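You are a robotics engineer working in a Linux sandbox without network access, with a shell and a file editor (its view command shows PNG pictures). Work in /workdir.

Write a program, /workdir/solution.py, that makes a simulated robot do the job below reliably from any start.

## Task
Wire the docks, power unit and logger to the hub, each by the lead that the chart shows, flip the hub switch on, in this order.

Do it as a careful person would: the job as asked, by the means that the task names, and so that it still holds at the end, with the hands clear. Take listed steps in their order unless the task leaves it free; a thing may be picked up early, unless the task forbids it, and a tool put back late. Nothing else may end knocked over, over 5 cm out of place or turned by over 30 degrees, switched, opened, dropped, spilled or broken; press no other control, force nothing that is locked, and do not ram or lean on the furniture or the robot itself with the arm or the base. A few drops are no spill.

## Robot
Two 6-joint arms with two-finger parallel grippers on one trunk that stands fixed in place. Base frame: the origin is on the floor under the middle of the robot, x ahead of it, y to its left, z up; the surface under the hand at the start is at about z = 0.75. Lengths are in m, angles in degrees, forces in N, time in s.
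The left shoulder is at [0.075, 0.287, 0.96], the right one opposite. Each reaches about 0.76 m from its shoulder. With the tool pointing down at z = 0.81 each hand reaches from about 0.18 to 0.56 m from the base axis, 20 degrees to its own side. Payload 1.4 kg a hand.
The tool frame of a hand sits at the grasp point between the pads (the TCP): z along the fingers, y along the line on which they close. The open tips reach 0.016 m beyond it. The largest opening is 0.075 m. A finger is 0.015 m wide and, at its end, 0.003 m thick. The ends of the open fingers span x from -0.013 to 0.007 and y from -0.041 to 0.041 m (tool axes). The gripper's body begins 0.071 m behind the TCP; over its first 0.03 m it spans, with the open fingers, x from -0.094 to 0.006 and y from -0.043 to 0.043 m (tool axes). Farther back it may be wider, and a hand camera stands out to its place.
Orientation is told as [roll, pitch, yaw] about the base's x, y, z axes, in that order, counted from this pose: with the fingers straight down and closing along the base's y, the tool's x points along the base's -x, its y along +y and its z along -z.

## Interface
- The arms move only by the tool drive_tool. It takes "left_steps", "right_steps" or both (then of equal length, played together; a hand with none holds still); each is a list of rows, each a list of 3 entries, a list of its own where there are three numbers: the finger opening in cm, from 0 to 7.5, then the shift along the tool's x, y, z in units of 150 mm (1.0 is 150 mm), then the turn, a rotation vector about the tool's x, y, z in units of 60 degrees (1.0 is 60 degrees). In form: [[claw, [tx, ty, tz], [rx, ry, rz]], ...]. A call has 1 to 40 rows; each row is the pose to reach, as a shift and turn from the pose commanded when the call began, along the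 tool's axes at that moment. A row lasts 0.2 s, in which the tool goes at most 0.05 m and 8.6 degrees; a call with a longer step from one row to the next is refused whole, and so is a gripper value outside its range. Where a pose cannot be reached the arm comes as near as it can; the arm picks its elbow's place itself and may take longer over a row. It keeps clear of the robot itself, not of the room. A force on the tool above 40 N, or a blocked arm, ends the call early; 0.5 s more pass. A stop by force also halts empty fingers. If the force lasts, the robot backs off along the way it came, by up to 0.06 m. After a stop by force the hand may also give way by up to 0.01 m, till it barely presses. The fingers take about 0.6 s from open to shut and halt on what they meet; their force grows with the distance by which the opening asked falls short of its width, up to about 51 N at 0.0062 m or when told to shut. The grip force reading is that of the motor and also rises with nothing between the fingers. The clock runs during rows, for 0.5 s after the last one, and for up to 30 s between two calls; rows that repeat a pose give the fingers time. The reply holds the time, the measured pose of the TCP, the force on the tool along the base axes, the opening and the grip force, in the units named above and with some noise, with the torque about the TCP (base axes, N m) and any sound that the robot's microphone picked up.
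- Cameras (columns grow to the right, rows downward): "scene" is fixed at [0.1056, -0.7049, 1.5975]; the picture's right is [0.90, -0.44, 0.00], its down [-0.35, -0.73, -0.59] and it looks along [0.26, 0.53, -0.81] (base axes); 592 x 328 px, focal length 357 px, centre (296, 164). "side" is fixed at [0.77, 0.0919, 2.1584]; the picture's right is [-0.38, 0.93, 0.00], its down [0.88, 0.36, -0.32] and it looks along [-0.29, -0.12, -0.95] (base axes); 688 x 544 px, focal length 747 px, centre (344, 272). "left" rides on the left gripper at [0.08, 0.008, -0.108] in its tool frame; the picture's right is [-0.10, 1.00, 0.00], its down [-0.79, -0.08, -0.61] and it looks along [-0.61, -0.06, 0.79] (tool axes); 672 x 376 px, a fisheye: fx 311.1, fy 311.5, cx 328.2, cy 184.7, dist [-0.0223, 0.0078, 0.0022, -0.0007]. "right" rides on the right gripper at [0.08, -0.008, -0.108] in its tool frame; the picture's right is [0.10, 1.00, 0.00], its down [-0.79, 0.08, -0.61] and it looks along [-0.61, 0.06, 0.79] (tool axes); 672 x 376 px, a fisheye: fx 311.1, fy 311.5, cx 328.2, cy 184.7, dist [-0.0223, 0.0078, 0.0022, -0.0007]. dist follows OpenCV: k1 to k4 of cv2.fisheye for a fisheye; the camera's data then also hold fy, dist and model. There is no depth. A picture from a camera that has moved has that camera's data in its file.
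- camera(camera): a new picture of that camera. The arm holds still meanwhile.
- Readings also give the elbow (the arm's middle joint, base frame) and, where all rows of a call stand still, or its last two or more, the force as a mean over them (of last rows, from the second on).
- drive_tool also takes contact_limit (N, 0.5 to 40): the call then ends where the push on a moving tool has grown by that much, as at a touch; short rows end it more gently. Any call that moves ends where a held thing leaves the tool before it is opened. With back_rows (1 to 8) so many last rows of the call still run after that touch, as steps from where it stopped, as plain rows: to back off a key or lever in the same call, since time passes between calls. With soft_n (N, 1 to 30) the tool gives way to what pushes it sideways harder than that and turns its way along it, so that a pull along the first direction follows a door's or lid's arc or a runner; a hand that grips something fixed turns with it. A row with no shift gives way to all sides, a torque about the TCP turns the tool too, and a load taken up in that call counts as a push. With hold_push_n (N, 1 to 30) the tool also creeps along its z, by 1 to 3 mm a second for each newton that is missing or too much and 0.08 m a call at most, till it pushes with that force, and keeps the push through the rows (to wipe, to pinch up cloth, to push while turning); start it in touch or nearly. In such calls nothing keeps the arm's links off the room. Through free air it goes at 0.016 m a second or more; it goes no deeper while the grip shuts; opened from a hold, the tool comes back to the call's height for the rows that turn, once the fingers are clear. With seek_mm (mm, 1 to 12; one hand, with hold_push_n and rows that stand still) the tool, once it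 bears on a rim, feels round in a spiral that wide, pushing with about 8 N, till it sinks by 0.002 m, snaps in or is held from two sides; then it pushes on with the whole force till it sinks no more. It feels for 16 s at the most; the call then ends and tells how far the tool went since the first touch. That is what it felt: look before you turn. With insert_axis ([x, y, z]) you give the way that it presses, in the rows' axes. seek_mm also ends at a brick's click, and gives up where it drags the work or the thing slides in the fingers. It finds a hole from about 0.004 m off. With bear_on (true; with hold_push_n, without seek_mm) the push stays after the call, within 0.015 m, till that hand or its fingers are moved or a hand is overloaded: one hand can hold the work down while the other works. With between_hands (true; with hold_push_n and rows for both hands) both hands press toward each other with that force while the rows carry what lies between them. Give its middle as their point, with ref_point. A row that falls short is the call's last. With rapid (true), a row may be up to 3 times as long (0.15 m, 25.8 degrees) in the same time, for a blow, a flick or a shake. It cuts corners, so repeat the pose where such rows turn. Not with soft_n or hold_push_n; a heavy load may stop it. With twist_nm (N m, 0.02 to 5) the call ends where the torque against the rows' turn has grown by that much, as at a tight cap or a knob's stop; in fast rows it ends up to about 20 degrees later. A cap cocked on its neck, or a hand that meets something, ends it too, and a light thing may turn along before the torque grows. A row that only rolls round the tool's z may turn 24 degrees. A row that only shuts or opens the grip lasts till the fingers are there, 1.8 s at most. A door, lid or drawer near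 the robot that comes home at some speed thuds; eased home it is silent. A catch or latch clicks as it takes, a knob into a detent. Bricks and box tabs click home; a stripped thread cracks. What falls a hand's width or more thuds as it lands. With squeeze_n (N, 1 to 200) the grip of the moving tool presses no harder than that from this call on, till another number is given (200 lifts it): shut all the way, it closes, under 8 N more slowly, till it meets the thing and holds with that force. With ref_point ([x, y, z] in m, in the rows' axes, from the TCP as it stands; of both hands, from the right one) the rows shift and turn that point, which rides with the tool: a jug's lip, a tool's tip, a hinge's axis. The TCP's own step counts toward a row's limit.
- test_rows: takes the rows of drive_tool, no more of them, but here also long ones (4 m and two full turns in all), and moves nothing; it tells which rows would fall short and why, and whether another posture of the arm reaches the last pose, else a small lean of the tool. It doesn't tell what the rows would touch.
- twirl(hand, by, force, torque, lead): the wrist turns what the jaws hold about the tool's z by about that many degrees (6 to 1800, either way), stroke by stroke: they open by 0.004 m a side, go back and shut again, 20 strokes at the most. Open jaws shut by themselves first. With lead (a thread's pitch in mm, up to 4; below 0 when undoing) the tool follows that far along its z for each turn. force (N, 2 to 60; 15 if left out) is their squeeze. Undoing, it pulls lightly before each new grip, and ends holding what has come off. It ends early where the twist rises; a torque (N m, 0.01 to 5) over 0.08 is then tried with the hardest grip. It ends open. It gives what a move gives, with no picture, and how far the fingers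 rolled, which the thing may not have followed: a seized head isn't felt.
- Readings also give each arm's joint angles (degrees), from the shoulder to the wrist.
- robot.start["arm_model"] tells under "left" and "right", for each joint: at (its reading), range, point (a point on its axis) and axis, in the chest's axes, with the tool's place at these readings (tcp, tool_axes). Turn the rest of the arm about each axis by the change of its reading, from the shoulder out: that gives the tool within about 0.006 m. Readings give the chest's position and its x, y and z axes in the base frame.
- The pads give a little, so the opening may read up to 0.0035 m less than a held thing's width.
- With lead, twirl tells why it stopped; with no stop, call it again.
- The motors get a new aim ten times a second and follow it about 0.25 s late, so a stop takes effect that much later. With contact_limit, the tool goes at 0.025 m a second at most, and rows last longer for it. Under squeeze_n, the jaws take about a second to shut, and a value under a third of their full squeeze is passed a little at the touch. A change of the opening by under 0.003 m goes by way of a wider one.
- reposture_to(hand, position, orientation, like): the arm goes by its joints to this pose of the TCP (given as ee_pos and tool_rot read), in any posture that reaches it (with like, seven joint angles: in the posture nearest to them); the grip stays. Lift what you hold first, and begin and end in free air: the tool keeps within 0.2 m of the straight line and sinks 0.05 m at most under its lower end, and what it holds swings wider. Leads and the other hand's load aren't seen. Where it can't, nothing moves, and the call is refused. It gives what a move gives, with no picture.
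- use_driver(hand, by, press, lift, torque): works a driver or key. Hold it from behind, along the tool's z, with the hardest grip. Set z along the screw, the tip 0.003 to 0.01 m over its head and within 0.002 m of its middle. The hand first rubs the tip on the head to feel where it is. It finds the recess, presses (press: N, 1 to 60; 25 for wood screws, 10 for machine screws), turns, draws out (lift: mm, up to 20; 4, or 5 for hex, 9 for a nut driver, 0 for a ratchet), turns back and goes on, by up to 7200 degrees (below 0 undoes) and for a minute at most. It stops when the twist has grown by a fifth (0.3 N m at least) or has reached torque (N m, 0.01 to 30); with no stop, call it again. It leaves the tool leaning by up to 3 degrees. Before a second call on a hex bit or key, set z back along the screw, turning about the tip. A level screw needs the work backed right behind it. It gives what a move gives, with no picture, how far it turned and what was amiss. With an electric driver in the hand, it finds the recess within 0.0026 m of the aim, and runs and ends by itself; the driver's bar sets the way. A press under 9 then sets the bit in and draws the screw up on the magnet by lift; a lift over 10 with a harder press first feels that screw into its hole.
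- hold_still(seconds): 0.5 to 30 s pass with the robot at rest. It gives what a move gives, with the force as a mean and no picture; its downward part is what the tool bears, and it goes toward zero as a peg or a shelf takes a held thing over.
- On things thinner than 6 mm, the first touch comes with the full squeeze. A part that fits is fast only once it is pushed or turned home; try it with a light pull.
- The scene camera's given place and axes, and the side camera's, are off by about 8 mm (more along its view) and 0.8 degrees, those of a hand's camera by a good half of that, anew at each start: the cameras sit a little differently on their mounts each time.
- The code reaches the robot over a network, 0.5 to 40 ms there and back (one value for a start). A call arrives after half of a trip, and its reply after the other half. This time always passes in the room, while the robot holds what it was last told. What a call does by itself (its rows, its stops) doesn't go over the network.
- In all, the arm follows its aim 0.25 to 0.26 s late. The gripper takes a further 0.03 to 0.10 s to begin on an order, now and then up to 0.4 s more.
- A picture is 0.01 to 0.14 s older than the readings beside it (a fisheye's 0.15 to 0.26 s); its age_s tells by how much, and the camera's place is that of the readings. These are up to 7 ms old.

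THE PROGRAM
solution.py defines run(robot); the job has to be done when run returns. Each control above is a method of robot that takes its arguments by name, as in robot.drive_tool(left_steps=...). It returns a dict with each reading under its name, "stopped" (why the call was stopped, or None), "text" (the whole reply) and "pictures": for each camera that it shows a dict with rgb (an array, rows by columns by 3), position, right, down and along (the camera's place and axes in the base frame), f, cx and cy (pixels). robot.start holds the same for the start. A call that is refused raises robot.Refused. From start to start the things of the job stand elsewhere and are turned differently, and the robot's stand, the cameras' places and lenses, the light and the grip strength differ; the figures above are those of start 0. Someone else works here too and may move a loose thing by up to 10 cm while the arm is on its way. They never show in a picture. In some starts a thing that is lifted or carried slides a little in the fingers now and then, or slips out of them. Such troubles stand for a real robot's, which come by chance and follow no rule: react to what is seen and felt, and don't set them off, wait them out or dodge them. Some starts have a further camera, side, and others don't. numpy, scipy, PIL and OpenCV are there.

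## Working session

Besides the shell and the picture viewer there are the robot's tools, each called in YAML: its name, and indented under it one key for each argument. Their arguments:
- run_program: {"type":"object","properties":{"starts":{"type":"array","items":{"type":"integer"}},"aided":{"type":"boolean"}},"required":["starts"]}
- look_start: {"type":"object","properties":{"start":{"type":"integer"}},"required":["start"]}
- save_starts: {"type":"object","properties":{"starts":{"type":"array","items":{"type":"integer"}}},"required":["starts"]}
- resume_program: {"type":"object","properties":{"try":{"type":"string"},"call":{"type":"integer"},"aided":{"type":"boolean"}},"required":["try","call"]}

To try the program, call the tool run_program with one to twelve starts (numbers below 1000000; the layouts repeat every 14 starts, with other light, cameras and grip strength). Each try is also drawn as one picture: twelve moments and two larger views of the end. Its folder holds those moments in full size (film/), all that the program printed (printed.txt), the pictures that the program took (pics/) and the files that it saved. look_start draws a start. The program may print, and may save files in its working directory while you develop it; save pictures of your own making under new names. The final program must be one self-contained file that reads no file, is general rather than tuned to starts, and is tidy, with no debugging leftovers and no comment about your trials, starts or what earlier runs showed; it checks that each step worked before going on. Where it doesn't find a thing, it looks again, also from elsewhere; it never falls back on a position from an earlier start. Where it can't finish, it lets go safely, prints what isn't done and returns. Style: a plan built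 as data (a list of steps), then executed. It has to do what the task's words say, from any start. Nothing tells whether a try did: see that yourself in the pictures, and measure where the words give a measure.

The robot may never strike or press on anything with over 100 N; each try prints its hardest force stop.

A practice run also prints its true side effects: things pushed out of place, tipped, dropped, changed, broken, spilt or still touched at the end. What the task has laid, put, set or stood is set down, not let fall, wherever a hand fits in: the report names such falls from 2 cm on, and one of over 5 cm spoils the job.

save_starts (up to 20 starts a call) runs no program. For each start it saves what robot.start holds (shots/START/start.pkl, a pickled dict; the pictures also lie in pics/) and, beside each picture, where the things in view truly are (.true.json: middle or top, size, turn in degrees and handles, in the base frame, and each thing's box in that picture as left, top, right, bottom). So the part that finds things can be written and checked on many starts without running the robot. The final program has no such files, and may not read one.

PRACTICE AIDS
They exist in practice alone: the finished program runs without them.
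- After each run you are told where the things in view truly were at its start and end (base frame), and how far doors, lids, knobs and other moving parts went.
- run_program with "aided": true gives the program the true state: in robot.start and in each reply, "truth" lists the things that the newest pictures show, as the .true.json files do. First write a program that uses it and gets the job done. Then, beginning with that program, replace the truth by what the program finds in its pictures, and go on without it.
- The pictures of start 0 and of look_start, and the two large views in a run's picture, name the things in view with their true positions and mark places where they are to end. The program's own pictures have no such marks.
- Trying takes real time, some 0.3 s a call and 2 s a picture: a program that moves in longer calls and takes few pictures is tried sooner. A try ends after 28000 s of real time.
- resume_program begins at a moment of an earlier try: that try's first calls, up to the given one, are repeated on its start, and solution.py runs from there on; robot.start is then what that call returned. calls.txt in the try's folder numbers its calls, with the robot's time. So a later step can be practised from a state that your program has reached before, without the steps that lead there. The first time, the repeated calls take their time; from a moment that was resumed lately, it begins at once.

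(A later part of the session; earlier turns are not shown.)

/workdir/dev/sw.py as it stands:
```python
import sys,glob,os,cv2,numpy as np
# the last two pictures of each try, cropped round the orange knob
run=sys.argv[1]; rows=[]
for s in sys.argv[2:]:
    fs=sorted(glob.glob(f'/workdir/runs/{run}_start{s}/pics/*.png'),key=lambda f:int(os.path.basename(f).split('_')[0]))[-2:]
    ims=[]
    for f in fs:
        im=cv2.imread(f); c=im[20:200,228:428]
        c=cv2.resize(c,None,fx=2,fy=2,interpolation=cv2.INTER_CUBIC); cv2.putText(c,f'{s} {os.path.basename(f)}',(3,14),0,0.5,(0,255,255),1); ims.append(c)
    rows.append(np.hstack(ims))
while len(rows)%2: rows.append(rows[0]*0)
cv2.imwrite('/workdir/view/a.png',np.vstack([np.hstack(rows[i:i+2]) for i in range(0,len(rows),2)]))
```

```bash
cd /workdir; ls runs | tail -10; cmp solution.py bak/final_4.py && echo same; cd dev; python3 sw.py 059 114 115 116 117 118 119
```

```text
057_start111
057_start112
057_start113
059_start114
059_start115
059_start116
059_start117
059_start118
059_start119
059_start120
same
```

```bash
cd /workdir/runs/059_start120; wc -l printed.txt calls.txt; cat printed.txt | cut -c1-220 | head -120; grep -n -i "stop\|force" calls.txt | head -20
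```

```text
   46 printed.txt
 2239 calls.txt
 2285 total
Plugged the yellow lead into '2'.
Setback: the fingers are 4.8 mm apart, which does not fit the plug.
Setback: stopped in row 5 (left hand): the force on the tool passed its limit at 300 N (the readings are from after the stop); the commanded pose is now the measured one.
Plugged the yellow lead into 'yellow dock'.
The socket 'yellow dock' is empty again.
The socket '2' is empty again.
Setback: the yellow lead's USB-A plug was not found.
Setback: the fingers are 0.0 mm apart, which does not fit the plug.
Setback: the yellow plug is no longer where it was.
Setback: the yellow plug is no longer where it was.
Setback: the fingers are 0.0 mm apart, which does not fit the plug.
Setback: the fingers are 0.0 mm apart, which does not fit the plug.
Setback: the yellow lead's USB-C plug was not found.
Setback: the fingers are 0.0 mm apart, which does not fit the plug.
Setback: the yellow lead's USB-C plug was not found.
Setback: the yellow plug is no longer where it was.
Setback: the yellow plug is no longer where it was.
Setback: the fingers are 8.5 mm apart, which does not fit the plug.
Plugged the yellow lead into '2'.
Setback: the yellow lead's USB-C plug was not found.
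The socket '2' is empty again.
Setback: the yellow lead's USB-C plug was not found.
Setback: the yellow plug is no longer where it was.
Setback: the yellow lead's USB-C plug was not found.
Setback: the fingers are 2.0 mm apart, which does not fit the plug.
Setback: the fingers are 2.0 mm apart, which does not fit the plug.
Setback: the yellow plug is no longer where it was.
Setback: the fingers are 2.4 mm apart, which does not fit the plug.
Setback: the fingers are 0.7 mm apart, which does not fit the plug.
Setback: the yellow plug is no longer where it was.
Setback: the yellow lead's USB-C plug was not found.
Setback: the yellow plug is no longer where it was.
Setback: the yellow plug is no longer where it was.
Setback: the yellow plug is no longer where it was.
Setback: the yellow plug is no longer where it was.
Setback: the yellow plug is no longer where it was.
Setback: the fingers are 3.7 mm apart, which does not fit the plug.
Setback: the yellow plug is no longer where it was.
Setback: the fingers are 0.3 mm apart, which does not fit the plug.
Setback: the fingers are 0.7 mm apart, which does not fit the plug.
Setback: the yellow plug is no longer where it was.
Setback: the yellow plug is no longer where it was.
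Setback: the yellow plug is no longer where it was.
Setback: the fingers are 3.1 mm apart, which does not fit the plug.
Stopped: the yellow plug did not get into 'yellow dock'. Not done: wire yellow, wire green, wire red, wire blue, wire black, wire white, straighten, switch_on
Sockets still empty: POWER, 1, 2, 3, 4, DATA, red dock, yellow dock, green dock, blue dock, power unit, logger
```

View /workdir/dev/view/a.png

```text
The path /workdir/dev/view/a.png does not exist. Please provide a valid path.
```

```bash
cd /workdir/runs/059_start120; ls; head -5 calls.txt | cut -c1-250; grep -n "300\|limit" calls.txt | cut -c1-200 | head -20; ls pics | wc -l; ls film
```

```text
calls.txt
film
film.png
pics
printed.txt
solution.py
1 0.2 s test_rows
2 2.9 s drive_tool
3 3.0 s test_rows
4 5.5 s drive_tool
5 5.6 s test_rows
300:300 360.6 s drive_tool
924:924 1300.4 s drive_tool
925:925 1300.4 s camera
1300:1300 1822.9 s test_rows
1979:1979 3000.1 s test_rows
1980:1980 3002.6 s drive_tool
1981:1981 3002.6 s test_rows
1982:1982 3004.5 s drive_tool
1983:1983 3004.6 s test_rows
1984:1984 3006.5 s drive_tool
1985:1985 3006.5 s test_rows
1986:1986 3008.4 s drive_tool
1987:1987 3008.5 s test_rows
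2175:2175 3300.6 s test_rows
930
00_0s.png
01_70s.png
02_160s.png
03_312s.png
04_608s.png
05_837s.png
06_1147s.png
07_1570s.png
08_2145s.png
09_2507s.png
10_2932s.png
11_3415s.png
```

```bash
cd /workdir; wc -l src/*; cat src/e_arm* src/f_plan*
```

```text
    13 src/0_head.txt
   214 src/a_geom.py
   118 src/b_picture.py
   158 src/c_bench.py
   220 src/d_plug.py
   102 src/dbg.py
   555 src/e_arm.py
   346 src/f_plan.py
     4 src/final.sh
   836 src/g_job.py
     3 src/mk.sh
  2569 total
# ---------------------------------------------------------------- the arms

JOINT_LOW = np.array([-148, -88, 2, -88, 20, -118.0])
JOINT_HIGH = np.array([173, 118, 175, 88, 160, 118.0])
STIFFNESS = np.array([80, 80, 80, 11, 10, 10.0])
SHOULDER = {hand: np.array([0.06, 0.3 * SIDE[hand], 0.96]) for hand in HANDS}
UPPER_ARM, FOREARM, WRIST = 0.264, np.array([0.245, 0, 0.06]), 0.074
WRIST_TO_TCP = np.array([0.044, 0, 0.1663])
STRAIGHT = 13.8  # the reading of a straight elbow
LEAST_BEND = 15  # an elbow that is straighter than this may snap through to the wrong side
LINK_MASS = np.array([1.5, 1.0, 0.47, 0.4, 0.75])
LENS = np.array([0.08, 0, -0.108])
PAD = np.array([-0.002, 0, 0.008])
GAZE = np.array([-0.37, 0, 0.93])
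FINGERTIP = np.array([0.0056, 0.0016, 0.0124])
TRUNK = np.array([[-0.2, -0.41, 0.77, 0.16, 0.41, 0.85], [-0.04, -0.04, 0, 0.04, 0.04, 2],
                  [0, 0.26, 0.8, 0.1, 0.34, 1], [0, -0.34, 0.8, 0.1, -0.26, 1]])
OPEN = 0.075
MOST_ROWS = 21  # keeps the turn within one call under half a circle
FENCE = 0.56  # the arms keep this near to the hub on either side
ENOUGH_SIGHTINGS = 7  # of the devices, before a hand's calibration is trusted
NOWHERE = np.array([[9, 9, -9.0]])


def chain(hand, q):
    """The joints' points and axes, and the tool's pose, at the joint angles q."""
    s, q = SIDE[hand], np.moveaxis(q, -1, 0)
    frame, points, axes = Pose(np.broadcast_to(SHOULDER[hand], q.shape[1:] + (3,))), [], []
    for axis, angle, link in ((-s * Z, q[0], 0.02 * X), (Y, q[1], UPPER_ARM * Z), (Y, q[2] - 90, FOREARM),
                              (Y, q[3], WRIST * X), (s * Z, q[4] - 90, 0 * X), (-s * X, q[5], 0 * X)):
        points.append(frame.p)
        axes.append(frame.R @ axis)
        turn = frame.R @ about(axis, angle)
        frame = Pose(frame.p + turn @ link, turn)
    turn = frame.R @ np.column_stack([-Z, Y, X])
    return np.stack(points, -2), np.stack(axes, -2), Pose(frame.p + turn @ WRIST_TO_TCP, turn)


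def joints_for(hand, tool):
    """The joint angles for a tool pose, and the length by which the arm could reach farther."""
    s = SIDE[hand]
    x, y, z = np.moveaxis(tool @ -WRIST_TO_TCP - SHOULDER[hand], -1, 0)
    heading = np.arctan2(y, x)
    R = spin(-heading[..., None] * Z) @ tool.R
    swing, pitch = np.arcsin(np.clip(R[..., 1, 2], -1, 1)), np.arctan2(-R[..., 2, 2], R[..., 0, 2])
    out, up = np.hypot(x, y) - 0.02 - WRIST * np.cos(pitch), z + WRIST * np.sin(pitch)
    a, b, span = UPPER_ARM, norm(FOREARM), np.hypot(out, up)
    elbow = np.maximum(np.arccos(np.clip((span ** 2 - a * a - b * b) / (2 * a * b), -1, 1)), np.radians(LEAST_BEND))
    upper = np.arctan2(up, out) + np.arctan2(b * np.sin(elbow), a + b * np.cos(elbow))
    fore = upper - elbow - np.arctan2(FOREARM[2], FOREARM[0])
    rolled = spin(-swing[..., None] * Z) @ spin(-pitch[..., None] * Y) @ R
    roll = np.arctan2(rolled[..., 1, 0], -rolled[..., 2, 0])
    q = np.stack([-s * heading, np.pi / 2 - upper, upper - fore, pitch + fore, np.pi / 2 + s * swing, -s * roll], -1)
    return np.degrees(q), a + b - span


def wrist_turn(hand, q):
    """The tool's rotation at the joint angles q. The sign of its quaternion tells a whole turn from none."""
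    s, q = SIDE[hand], q.T
    return (Rotation.from_euler("ZY", np.stack([-s * q[0], q[1:4].sum(0) - 90], -1), degrees=True)
            * Rotation.from_euler("ZXY", np.stack([s * (q[4] - 90), -s * q[5], 0 * q[5] + 90], -1), degrees=True))


def gravity_torques(points, axes, tool):
    centres = np.stack([points[..., 1:3, :].mean(-2), points[..., 2:4, :].mean(-2), points[..., 4, :],
                        points[..., 4, :], tool @ [-0.04, 0, -0.11]], -2)
    moments = np.cross(centres[..., None, :, :] - points[..., None, :], -9.81 * Z) * LINK_MASS[:, None]
    return (np.triu(np.ones((6, 5)), -1) * dot(moments, axes[..., None, :])).sum(-1)


class Calibration:
    """Where a hand truly is on the bench, learned from what its camera sees of the devices.

    The terms: the camera's shift and turn on its mount, each joint's offset, each joint's sag
    for a newton metre, and the shift and turn of the arm's foot.
    """

    SPREAD = np.array([0.004, 0.004, 0.007] + [0.007] * 3 + [0.03] * 6 + [1e-6, 0.001, 0.002, 0.006, 0.006, 1e-6]
                      + [0.07, 0.07, 0.004] + [0.003, 0.003, 0.015])
    SLACK = np.diag([0.0004 ** 2] * 3 + [0.0015 ** 2] * 3)

    def __init__(self, hand, mount):
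        self.hand, self.mount = hand, mount
        self.terms = np.zeros(len(self.SPREAD))
        self.covariance = np.diag(self.SPREAD ** 2)
        self.sightings, self.tips = [], (np.zeros((0, len(self.terms))), np.zeros(0))

    def foot(self):
        """The base frame as this arm has it, on the bench."""
        root, turn = SHOULDER[self.hand], spin(self.terms[21:])
        return Pose(root - turn @ root + self.terms[18:21] - WORK_AREA, turn)

    def lens(self):
        """The camera's pose in the tool's frame."""
        return self.mount @ Pose(self.terms[:3], spin(self.terms[3:6]))

    def misreading(self, q):
        return np.degrees(self.terms[6:12] + self.terms[12:18] * gravity_torques(*chain(self.hand, q)))

    def tool(self, q):
        """The true pose at the joint readings q."""
        return self.foot() @ chain(self.hand, q + self.misreading(q))[2]

    def joints(self, tool):
        """The joint readings at a true pose."""
        q = joints_for(self.hand, self.foot().inv() @ tool)[0]
        return q - self.misreading(q)

    def room(self, tool):
        """Degrees left to the nearest limit of a joint, or of the reach."""
        q, spare = joints_for(self.hand, self.foot().inv() @ tool)
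        q = q - np.degrees(self.terms[6:12])
        return np.minimum(np.minimum(q - JOINT_LOW, JOINT_HIGH - q).min(-1), 400 * spare)

    def camera(self, q):
        """The camera's true pose, and how it changes with the terms."""
        points, axes, tool = chain(self.hand, q)
        torques = gravity_torques(points, axes, tool)[..., None, :]
        camera, foot = self.tool(q) @ self.lens(), self.foot()
        points, axes = foot @ points, axes @ foot.R.T
        levers = camera.p[..., None, :] - points
        slope = np.zeros(q.shape + self.terms.shape)
        slope[..., :3, :3] = slope[..., 3:, 3:6] = camera.R
        slope[..., 6:12] = np.concatenate([np.cross(axes, levers), axes], -1).swapaxes(-1, -2)
        slope[..., 12:18] = slope[..., 6:12] * torques
        slope[..., 18:] = np.eye(6)
        slope[..., :3, 21:] = np.cross(np.eye(3), levers[..., :1, :]).swapaxes(-1, -2)
        return camera, slope

    def learn(self, q, camera, information):
        doubt = np.linalg.inv(0.5 * information + np.eye(6)) + self.SLACK
        self.sightings.append((q, camera, np.linalg.inv(doubt)))
        self.solve()

    def learn_tips(self, pictures, gap):
        """Ties the camera to the fingertips, which stay dark in all its pictures while the rest changes."""
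        light, picture = np.exp(np.max([picture.log.mean(-1) for picture in pictures], 0)), pictures[0]
        tips = (FINGERTIP + gap / 2 * Y) * [[1, 1, 1], [1, -1, 1]]
        expected, found = picture.project(tips, self.lens()), []
        for x, y in np.rint(expected).astype(int) - 14:
            patch = cv2.resize(light[y:y + 29, x:x + 29], None, fx=4, fy=4, interpolation=cv2.INTER_CUBIC)
            dark = patch < (np.percentile(patch, 5) + np.percentile(patch[:40], 30)) / 2
            labels = cv2.connectedComponents(dark.astype(np.uint8))[1]
            rows, columns = np.nonzero(labels == np.bincount(labels[dark]).argmax())
            found.append(np.array([columns[rows < rows.min() + 8].mean(), rows.min()]) / 4 + [x, y] - 0.375)
        miss = (found - expected).ravel()
        note('tips', miss.round(1))  #D
        if np.abs(miss).max() < 10 and np.abs(miss[:2] - miss[2:]).max() < 4:
            moved = (self.lens() @ Pose().nudged(1e-5 * np.eye(6))).inv() @ tips
            slope = np.zeros((4, len(self.terms)))
            slope[:, :6] = (picture.project(moved, Pose()) - expected).reshape(6, 4).T / 1e-5
            self.tips = slope / 0.8, (miss + slope @ self.terms) / 0.8
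            self.solve()

    def solve(self):
        tip_slope, tip_places = self.tips
        prior = np.diag(self.SPREAD ** -2.0) + tip_slope.T @ tip_slope
        postures, cameras, weights = zip(*self.sightings)
        postures, cameras, weights = np.array(postures), Pose.join(cameras), np.array(weights)
        for _ in range(3):
            model, slope = self.camera(postures)
            miss = model.minus(cameras)
            surprise = np.einsum("ni,nij,nj->n", miss, weights, miss) * (len(postures) > 3)
            weighted = slope.swapaxes(1, 2) @ weights / (1 + surprise / 30)[:, None, None]
            self.covariance = np.linalg.inv((weighted @ slope).sum(0) + prior)
            pull = np.einsum("nij,nj->i", weighted, miss) + prior @ self.terms - tip_places @ tip_slope
            self.terms = self.terms - self.covariance @ pull


class Hand:
    """A hand's shape in its tool frame at one opening: fingers, body, motor and camera."""

    END = ((0.007, 0.016, 0.003), (-0.007, 0.016, 0.003), (-0.013, 0.013, 0.003))
    SEEN_END = ((0.002, 0.0155, 0.002), (-0.006, 0.0155, 0.002))
    KINK = ((0.006, -0.01, 0.006), (-0.028, -0.01, 0.005))
    ROOT = ((0.007, -0.058, 0.028), (-0.07, -0.058, 0.02))

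    def __init__(self, gap):
        def fingers(profile, spacing):
            return [Solid([[x, s * (gap / 2 + y), z] for x, z, thick in profile for y in (0, thick)], spacing)
                    for s in (1, -1)]

        camera = np.vstack([box_corners(LENS - [0.008, 0.018, 0.026], LENS + [0.02, 0.018, 0.006]),
                            box_corners((-0.012, -0.004, -0.124), (-0.01, 0.004, -0.114))])
        rest = fingers(self.KINK + self.ROOT, 0.025) + [
            Solid(box_corners((-0.097, -0.046, -0.1), (0.008, 0.046, -0.058)), 0.035),
            Solid(box_corners((-0.075, -0.032, -0.2), (-0.012, 0.032, -0.1)), 0.05), Solid(camera, 0.04)]
        self.solids = fingers(self.END + self.KINK, 0.007) + rest
        self.seen = fingers(self.SEEN_END + self.KINK, 0.01) + rest
        self.points = np.concatenate([solid.points for solid in self.solids])
        self.sides = np.repeat([1, -1, 1, -1, 0, 0, 0], [len(solid.points) for solid in self.solids])[:, None]
        self.balls = np.array([[x, s * y, z, radius] for s in (1, -1) for x, y, z, radius in (
            (-0.004, gap / 2 + 0.002, 0.004, 0.013), (-0.015, gap / 2 + 0.004, -0.022, 0.021),
            (-0.028, gap / 2 + 0.008, -0.048, 0.028), (-0.018, 0.022, -0.08, 0.033), (-0.072, 0.022, -0.08, 0.033))]
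            + [[-0.044, 0, -0.125, 0.04], [-0.044, 0, -0.17, 0.042], [0.03, 0, -0.12, 0.02], [0.085, 0, -0.117, 0.028]])

    def distance(self, points):
        return np.min([solid.distance(points) for solid in self.solids], 0)


@lru_cache(None)
def hand_of_millimetres(gap):
    return Hand(gap / 1000)


def hand_shape(gap):
    return hand_of_millimetres(round(1000 * gap))


class Arm:
    """One arm. Poses are true ones on the bench; aim is the commanded pose as the robot reads it."""

    WRIST_BALLS = [11, 14, 15, 16, 17, 18, 19]
    HOOKS = [0, 5, 13]  # the balls of the fingertips and the camera
    BULKY = ~np.isin(np.arange(22), [0, 1, 2, 5, 6, 7])  # all balls but those of the fingers

    def __init__(self, rig, hand):
        self.rig, self.hand = rig, hand
        self.aim, self.opening = self.read, min(self.gap, OPEN)
        self.load, self.sag, self.resting, self.failures = None, np.zeros(6), False, []
        self.jolted = False  # after a stop the aim is known only roughly, until the arm rests in free air
        self.model = Calibration(hand, self.read.inv() @ Picture(rig.robot.start["pictures"][hand]).given)

    def reading(self, name):
        return self.rig.readings[f"{self.hand}_{name}"]

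    @property
    def read(self):
        turn = Rotation.from_euler("xyz", self.reading("tool_rot"), degrees=True).as_matrix()
        return Pose(self.reading("ee_pos"), turn @ DOWN)

    @property
    def gap(self):
        return self.reading("finger_gap")

    @property
    def q(self):
        return joints_for(self.hand, self.read)[0]

    @property
    def aim_q(self):
        return joints_for(self.hand, self.aim)[0]

    @property
    def pose(self):
        return self.model.tool(self.q)

    @property
    def other(self):
        return self.rig.arms[OTHER[self.hand]]

    def winding(self, plugs, grips):
        """360 where the arm, with these grips, has turned a plug once more than its pose tells; else 0."""
        wrist = wrist_turn(self.hand, self.model.joints(plugs @ grips))
        return 360 * (dot(wrist.as_quat(), (plugs.rotation() * grips.rotation()).as_quat()) < 0)

    def twist(self):
        """The twist of the lead in hand, but for a constant."""
        plug = self.pose @ self.load.pose
        return self.load.twists(plug) + self.winding(plug, self.load.pose.inv())

    def rows(self, reads):
        steps = self.aim.inv() @ reads
        return {self.hand + "_steps": [[100 * self.opening, list(p / 0.15), list(turn / 60)]
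                                       for p, turn in zip(steps.p, np.degrees(rotvec(steps.R)))]}

    def note_aim(self, aim, reply):
        self.aim, self.jolted = (self.read, True) if reply["stopped"] else (aim, self.jolted)

    def bend_elbow(self):
        """Raises a straight arm with its wrist at the limit, which leaves the elbow only the right way to bend."""
        q = np.delete(self.reading("joint angles"), 2)
        if q[2] < STRAIGHT + LEAST_BEND / 3:
            q[1:4] = q[1] - 45, 60, 85
            aim = chain(self.hand, q)[2]
            turn = Rotation.from_matrix(aim.R @ DOWN).as_euler("xyz", degrees=True)
            self.note_aim(aim, self.rig.call("reposture_to", hand=self.hand, position=aim.p.tolist(),
                                             orientation=turn.tolist(), like=np.insert(q, 2, 0).tolist()))
            self.rig.call("hold_still", seconds=2)

    def drive(self, postures, step=0.04, pressing=False):
        """Goes through these joint postures, each in one row or more; returns what the robot said."""
        rows, last = [], self.aim_q
        for q in np.clip(postures, np.minimum(JOINT_LOW, last), np.maximum(JOINT_HIGH, last)):
            path = chain(self.hand, np.linspace(last, q, 9))[2]
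            change = path[1:].minus(path[:-1])
            count = int(8 * max(norm(change[:, :3]).max() / step, np.degrees(norm(change[:, 3:]).max()) / 8)) + 1
            rows += list(np.linspace(last, q, count + 1)[1:])
            last = q
        said, self.resting = "", self.resting and not rows
        for first in range(0, len(rows), MOST_ROWS):
< truncated lines 304-689 >
...et] + 0.012 * Z) < 0.011

    def follow(self, pose):
        """Notes where the plug is now, and the likely course of its lead."""
        rear, self.spot = pose @ CORD_END, pose.p * [1, 1, 0]
        if not self.fast:
            away = (-pose.z if self.far is None else self.far - rear) * [1, 1, 0]
            self.far = rear * [1, 1, 0] + unit(away) * min(norm(away), np.sqrt(max(TAUT ** 2 - rear[2] ** 2, 1e-4)))
        self.rig.lead = slack_lead(rear, -pose.z, self.far, Z if self.fast else unit((rear - self.far) * [1, 1, 0]))[3:]

    def strain(self, poses):
        """A cost for the plug nearing anything, and for its lead getting taut or being dragged."""
        middles = poses @ MIDDLE
        near = 0.04 - np.minimum(middles[..., 2], box_distance(middles, self.rig.boxes))
        span = norm(poses @ (CORD_END - 0.025 * Z) - self.far - 0.025 * Z) + 0.05
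        pull = np.maximum(span - CORD + 0.04, 0)
        return 10 * (np.maximum(near, 0) / 0.025) ** 3 + (10 * (pull / 0.04) ** 2 if self.fast else 4 * pull)

    def twists(self, poses):
        """The lead's twist with the plug at these poses, but for a constant and for whole turns of the arm."""
        along = unit((poses.p - self.far) * [1, 1, 0])
        untwisted = shortest_turn(along, poses.z) * shortest_turn(Z, along)
        rest = (untwisted.inv() * poses.rotation()).as_quat()
        return np.degrees(2 * np.arctan2(rest[..., 2], rest[..., 3]))

    def kink(self, twist):
        """A cost for twist, which makes the lead throw loops."""
        return np.minimum((twist / 120) ** 4, 15) * (1 if self.fast else 0.25)


class Planner:
    """Finds the cheapest chain of grips from where a plug is to its socket.

    The grips stand in a table with a row for each turn and a column for each station along the plug.
    places are poses of the plug in free air, at which it may pass from hand to hand.
    """

    def __init__(self, rig):
        self.rig, self.blocks = rig, {}
        self.places = Pose(RANDOM.uniform([-0.2, -0.15, 0.09], [-0.05, 0.22, 0.22], (5000, 3)),
                           Rotation.random(5000, random_state=RANDOM).as_matrix())
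        self.grips = Pose(STATIONS[:, None] * Z - (TURNS @ PAD)[:, None], TURNS[:, None])
        self.reach = {hand: [self.reach_with(arm, grip) for grip in self.grips[:, CENTRE]]
                      for hand, arm in rig.arms.items()}

    def reach_with(self, arm, grip):
        """For each of the places: the cost of holding the plug there with this grip, and the arm's winding."""
        return self.hold_cost(arm, self.places @ grip), arm.winding(self.places, grip)

    @staticmethod
    def hold_cost(arm, tools):
        """The cost of a hand being at these poses, and of backing away from them."""
        cost = cramp(np.minimum(arm.model.room(tools), arm.model.room(tools.backed(STAND_OFF))))
        fine = np.isfinite(cost)
        for back in (0, STAND_OFF) if fine.any() else ():
            cost[fine] += 0.5 * arm.risk(arm.model.joints(tools[fine].backed(back)), alone=True)
        return cost

    def picks(self, arm, load, pose, pictures):
        """Ways to pick the plug up: cost, row and column of the grip, tool pose, the plug's width and the play."""
        plug, count = load.plug, 12000
        rows = RANDOM.choice(np.flatnonzero(np.abs(SLANTS) > 50), count)
        columns = RANDOM.integers(len(STATIONS), size=count)
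        level = Pose.from_axes(pose.p, np.cross(Z, pose.z) * np.sign(np.cross(Z, pose.z) @ pose.x + 1e-9), pose.z)
        roll = np.degrees(np.arctan2(level.x @ pose.y, level.x @ pose.x))
        rough = RANDOM.random((2, count)) < 0.4
        rolls = wrapped(roll, 90) * (1 if plug.round else RANDOM.random(count) ** 0.3)
        slips = rough[0] * RANDOM.normal(0, 14, count)
        skews = rough[1] * RANDOM.normal(0, 25, count)
        tools = pose.turned(about(Z, skews) @ about(pose.z, rolls + slips), MIDDLE) @ self.grips[rows, columns]
        slants = np.degrees(np.arctan2(tools.x @ pose.z, tools.z @ pose.z))
        costs = ((slips / 40 if plug.round else (rolls + slips) / 16) ** 2 + (skews / 18) ** 2
                 + ((slants - SLANTS[rows]) / 5) ** 2 + cramp(arm.model.room(tools)))
        keep = np.flatnonzero(np.isfinite(costs) & (tools.z[:, 2] < -0.4) & (np.abs(tools.y[:, 2]) < 0.6))[:2500]
        if not len(keep):
            return None
        rows, columns, costs, tools = rows[keep], columns[keep], costs[keep], tools[keep]
        points, covered = contact(plug, pose.inv() @ tools)
        widths, plays = 2 * (np.abs(points[..., 1]) * covered).max(1), RANDOM.choice([0.007, 0.01, 0.015], len(keep))
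        coming = above_table(tools, widths + plays)
        costs = (costs + (0.015 - plays) / 0.008 + weakness(plug, pose.inv() @ above_table(tools, widths + SNUG))
                 + self.hold_cost_near(arm, coming, widths + plays, self.rig.lead))
        fine = np.isfinite(costs)
        for back in (0, STAND_OFF) if fine.any() else ():
            costs[fine] += off_trunk(arm, coming[fine].backed(back), (widths + plays)[fine])
        landing = np.array([[x, s, 0.013] for x in (-0.012, -0.003, 0.006) for s in (-0.5, -0.38, 0.38, 0.5)])
        spots = coming @ (landing * np.stack([1 + 0 * plays, widths + plays + 0.005, 1 + 0 * plays], -1)[:, None])
        others = [[picture.sample(picture.project(spots), picture.likeness(colour)) for picture in pictures]
                  for colour in DOCK_Y if colour != load.colour]
        return costs + np.min(others, 1).max(0).sum(-1), rows, columns, tools, widths, plays

    def hold_cost_near(self, arm, tools, gaps, lead=NOWHERE):
        """As hold_cost, for a hand that works close to the table or the devices."""
        cost = cramp(np.minimum(arm.model.room(tools), arm.model.room(tools.backed(STAND_OFF))))
        fine = np.isfinite(cost)
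        if fine.any():
            tools, gaps = tools[fine], np.broadcast_to(gaps, cost.shape)[fine]
            room = np.minimum(*(clearance(tools.backed(back), gaps, self.rig.boxes) for back in (0, 0.02)))
            cost[fine] += (np.where(room > -0.001, (np.maximum(0.005 - room, 0) / 0.003) ** 2, np.inf)
                           + arm.crowding(arm.model.joints(tools), lead)
                           + 0.3 * arm.risk(arm.model.joints(tools.backed(STAND_OFF)), True, lead))
        return cost

    def seating(self, arm, plug, seat, grips, play=0.009):
        """For each grip, the cost of pressing the plug home at this seat."""
        slants = np.degrees(np.arctan2(grips.x[..., 2], grips.z[..., 2]))
        costs, usable = np.full(slants.shape, np.inf), (slants > 20) & (slants < 71)
        if usable.any():
            tools = seat @ grips[usable]
            give = np.abs(arm.pressing(tools, PAD, -14 * Z) - arm.model.joints(tools)).max(-1)
            costs[usable] = (self.hold_cost_near(arm, tools, grip_gap(plug, grips[usable]) + play)
                             + cramp(arm.model.room(tools.shifted(0.04 * Z)))
                             + (np.maximum(give - 6, 0) / (1.8 if plug is USB_B else 2.5)) ** 2)
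        return costs

    def block(self, plug, grips, one, two):
        """The cost of nearness between the hands, for all stations of two rows of grips."""
        key = plug.name, one, two
        if key not in self.blocks or len(TURNS) in key:
            count = len(STATIONS)
            shifts = np.arange(1 - count, count)
            apart, far = np.zeros(len(shifts)), np.abs(shifts) > 3
            apart[far] = hands_apart(plug, grips[one, 0], grips[two, 0].shifted(0.002 * shifts[far, None] * Z))
            self.blocks[key] = squeeze(apart)[np.arange(count) - np.arange(count)[:, None] + count - 1]
        return self.blocks[key]

    def meeting(self, giver, grips, rough, detour):
        """The best pose of the plug for passing it between these two grips, and its cost."""
        twists = RANDOM.normal(size=(8, 30, 6)) * ([0.02] * 3 + [0.15] * 3)
        places = Pose.join([self.places[np.argsort(rough)[:30]].nudged(twists * np.linspace(0, 1, 8)[:, None, None])])
        costs, balls = detour(places), []
        for arm, grip in zip((giver, giver.other), grips):
            costs = costs + self.hold_cost(arm, places @ grip)
            balls.append([arm.balls(arm.model.joints(places @ grip.backed(back))) for back in (0, STAND_OFF)])
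        for one, two in ((0, 0), (0, 1), (1, 0)):
            for (middles, radii), others in ((balls[0][one], balls[1][two]), (balls[1][two], balls[0][one])):
                gap = (ball_distance(middles[:, Arm.WRIST_BALLS], *others) - radii[Arm.WRIST_BALLS]).min(-1)
                costs = costs + 3 * (np.maximum(0.035 - gap, 0) / 0.03) ** 3
        return costs.min(), places[costs.argmin()]

    def plan(self, load, pose, holder=None, pictures=()):
        """The next move for a plug at this pose, lying or held, or None: a dict with the arm and what it needs.

        The table of grips gets a row for the present grip. Then all its rows are listed a second time,
        for the same grips with one more whole turn in the lead.
        """
        plug, arms, size = load.plug, self.rig.arms, len(TURNS) + 1
        held = load.pose.inv() if holder else self.grips[0, CENTRE]
        extra = held.shifted((STATIONS - STATIONS[CENTRE])[:, None] * Z)
        grips = Pose(np.concatenate([self.grips.p, extra.p[None]]), np.concatenate([self.grips.R, extra.R[None]]))
        weak = weakness(plug, grips)
        weak[-1] = np.where((np.arange(len(STATIONS)) == CENTRE) & bool(holder), min(weak[-1, CENTRE], 4), np.inf)
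        weak = np.vstack([weak, weak])
        offset = load.twist - load.twists(pose) - (holder.winding(pose, held) if holder else 0)

        def twists(poses, winding):
            twist = np.abs(wrapped(offset + load.twists(poses) + winding, 720))
            return np.concatenate([twist, 360 - twist])

        def detour(places):
            turns = places.angle_to(pose) + np.min([places.angle_to(seat) for seat in load.seats], 0)
            return (load.strain(places) + 0.5 * load.kink(wrapped(offset + load.twists(places))) + (turns / 200) ** 2
                    + 4 * norm(places.p - pose.p) + 2 * norm(places.p - load.seats.p[0]))

        starts, reach, seatings = {}, {}, {}
        for hand, arm in arms.items():
            costs, windings = np.swapaxes(self.reach[hand] + [self.reach_with(arm, held)], 0, 1)
            reach[hand] = np.where(twists(self.places, windings) < 180, np.vstack([costs, costs]), np.inf)
            seatings[hand] = weak + [np.tile(self.seating(arm, plug, seat, grips), (2, 1))
                                     + load.kink(twists(seat, arm.winding(seat, grips[:, CENTRE])))[:, None]
                                     for seat in load.seats]
            if arm is holder:
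                starts[hand] = weak[-1, [CENTRE]], [size - 1], [CENTRE]
            elif not holder and (picks := self.picks(arm, load, pose, pictures)):
                costs, rows, columns, tools = picks[:4]
                taken = tools @ grips[rows, columns].inv()
                wound = twists(taken, arm.winding(taken, grips[rows, columns]))[:len(rows)] > 180
                starts[hand] = costs, rows + size * wound, *picks[2:]
        detours = detour(self.places)
        meets = {"left": np.array([(row + detours + reach["right"]).min(1) for row in reach["left"]])}
        meets["right"] = meets["left"].T
        covered = contact(plug, grips)[1].reshape(size, len(STATIONS), 2, 25, 6).any((2, 4))
        ahead = covered.argmax(-1)[:, :, None, None] > 24 - covered[..., ::-1].argmax(-1)
        ahead[-1] = True
        near = np.tile(np.where(ahead | ahead.transpose(2, 3, 0, 1), np.float32(0), np.float32(np.inf)), (2, 1, 2, 1))
        blocked, met = set(), {}
        for _ in range(400):
            to_go = [{hand: seatings[hand].min(0) for hand in HANDS}]
            for _ in range(2):
                to_go.append({hand: ((near + (to_go[-1][OTHER[hand]] + weak).astype(np.float32)).min(3)
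                                     + meets[hand][:, None]).min(2) + HANDOVER_COST for hand in HANDS})
            totals = {(passes, hand): start[0] + to_go[passes][hand][start[1], start[2]]
                      + ROUND_PICK_COST * (plug.round and not holder and not passes)
                      for passes in range(3) for hand, start in starts.items()}
            if not totals or min(total.min() for total in totals.values()) > 40:
                break
            passes, first = min(totals, key=lambda key: totals[key].min())
            choice, known, chain = totals[passes, first].argmin(), len(blocked) + len(met), []
            hand, row, column = first, starts[first][1][choice], starts[first][2][choice]
            for left in range(passes - 1, -1, -1):
                onward = to_go[left][OTHER[hand]] + weak + meets[hand][row][:, None]
                next_row, next_column = np.unravel_index((near[row, column] + onward).argmin(), weak.shape)
                one, two, key = row % size, next_row % size, (row, next_row)[::SIDE[hand]]
                if (one, two) not in blocked:
                    blocked |= {(one, two), (two, one)}
                    block = self.block(plug, grips, one, two)
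                    near[one::size, :, two::size], near[two::size, :, one::size] = block[:, None], block.T[:, None]
                elif key not in met:
                    meets["left"][key], met[key] = self.meeting(
                        arms[hand], (grips[one, column], grips[two, next_column]),
                        detours + reach[hand][row] + reach[OTHER[hand]][next_row], detour)
                chain.append({"place": met.get(key), "grips": grips[two], "station": next_column,
                              "onward": onward[next_row]})
                chain[-1]['say'] = (hand, (np.r_[SLANTS, 0][one], one % 4, mm(STATIONS[column])), (np.r_[SLANTS, 0][two], two % 4, mm(STATIONS[next_column])), near[row, column][next_row, next_column].round(1), meets[hand][row, next_row].round(1), weak[next_row, next_column].round(1))  #D
                hand, row, column = OTHER[hand], next_row, next_column
            if len(blocked) + len(met) == known:
                seat = load.seats[seatings[hand][:, row, column].argmin()]
                move = {"arm": arms[first], "passes": chain, "seat": seat}
                move.update(zip(("tool", "width", "play"), (values[choice] for values in starts[first][3:])))
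                note('plan', first, passes, round(totals[passes, first].min(), 1), 'start', round(starts[first][0][choice], 1), 'seat', round(seatings[hand][:, row, column].min(), 1), 'twist', round(load.twist), round(twists(move["seat"], arms[hand].winding(move["seat"], grips[:, CENTRE]))[row]), len(blocked) // 2, len(met), *[str(c['say']) for c in chain])  #D
                return move
        note('no plan', len(blocked) // 2, len(met), {k: round(v.min(), 1) for k, v in totals.items()})  #D
        return None
```

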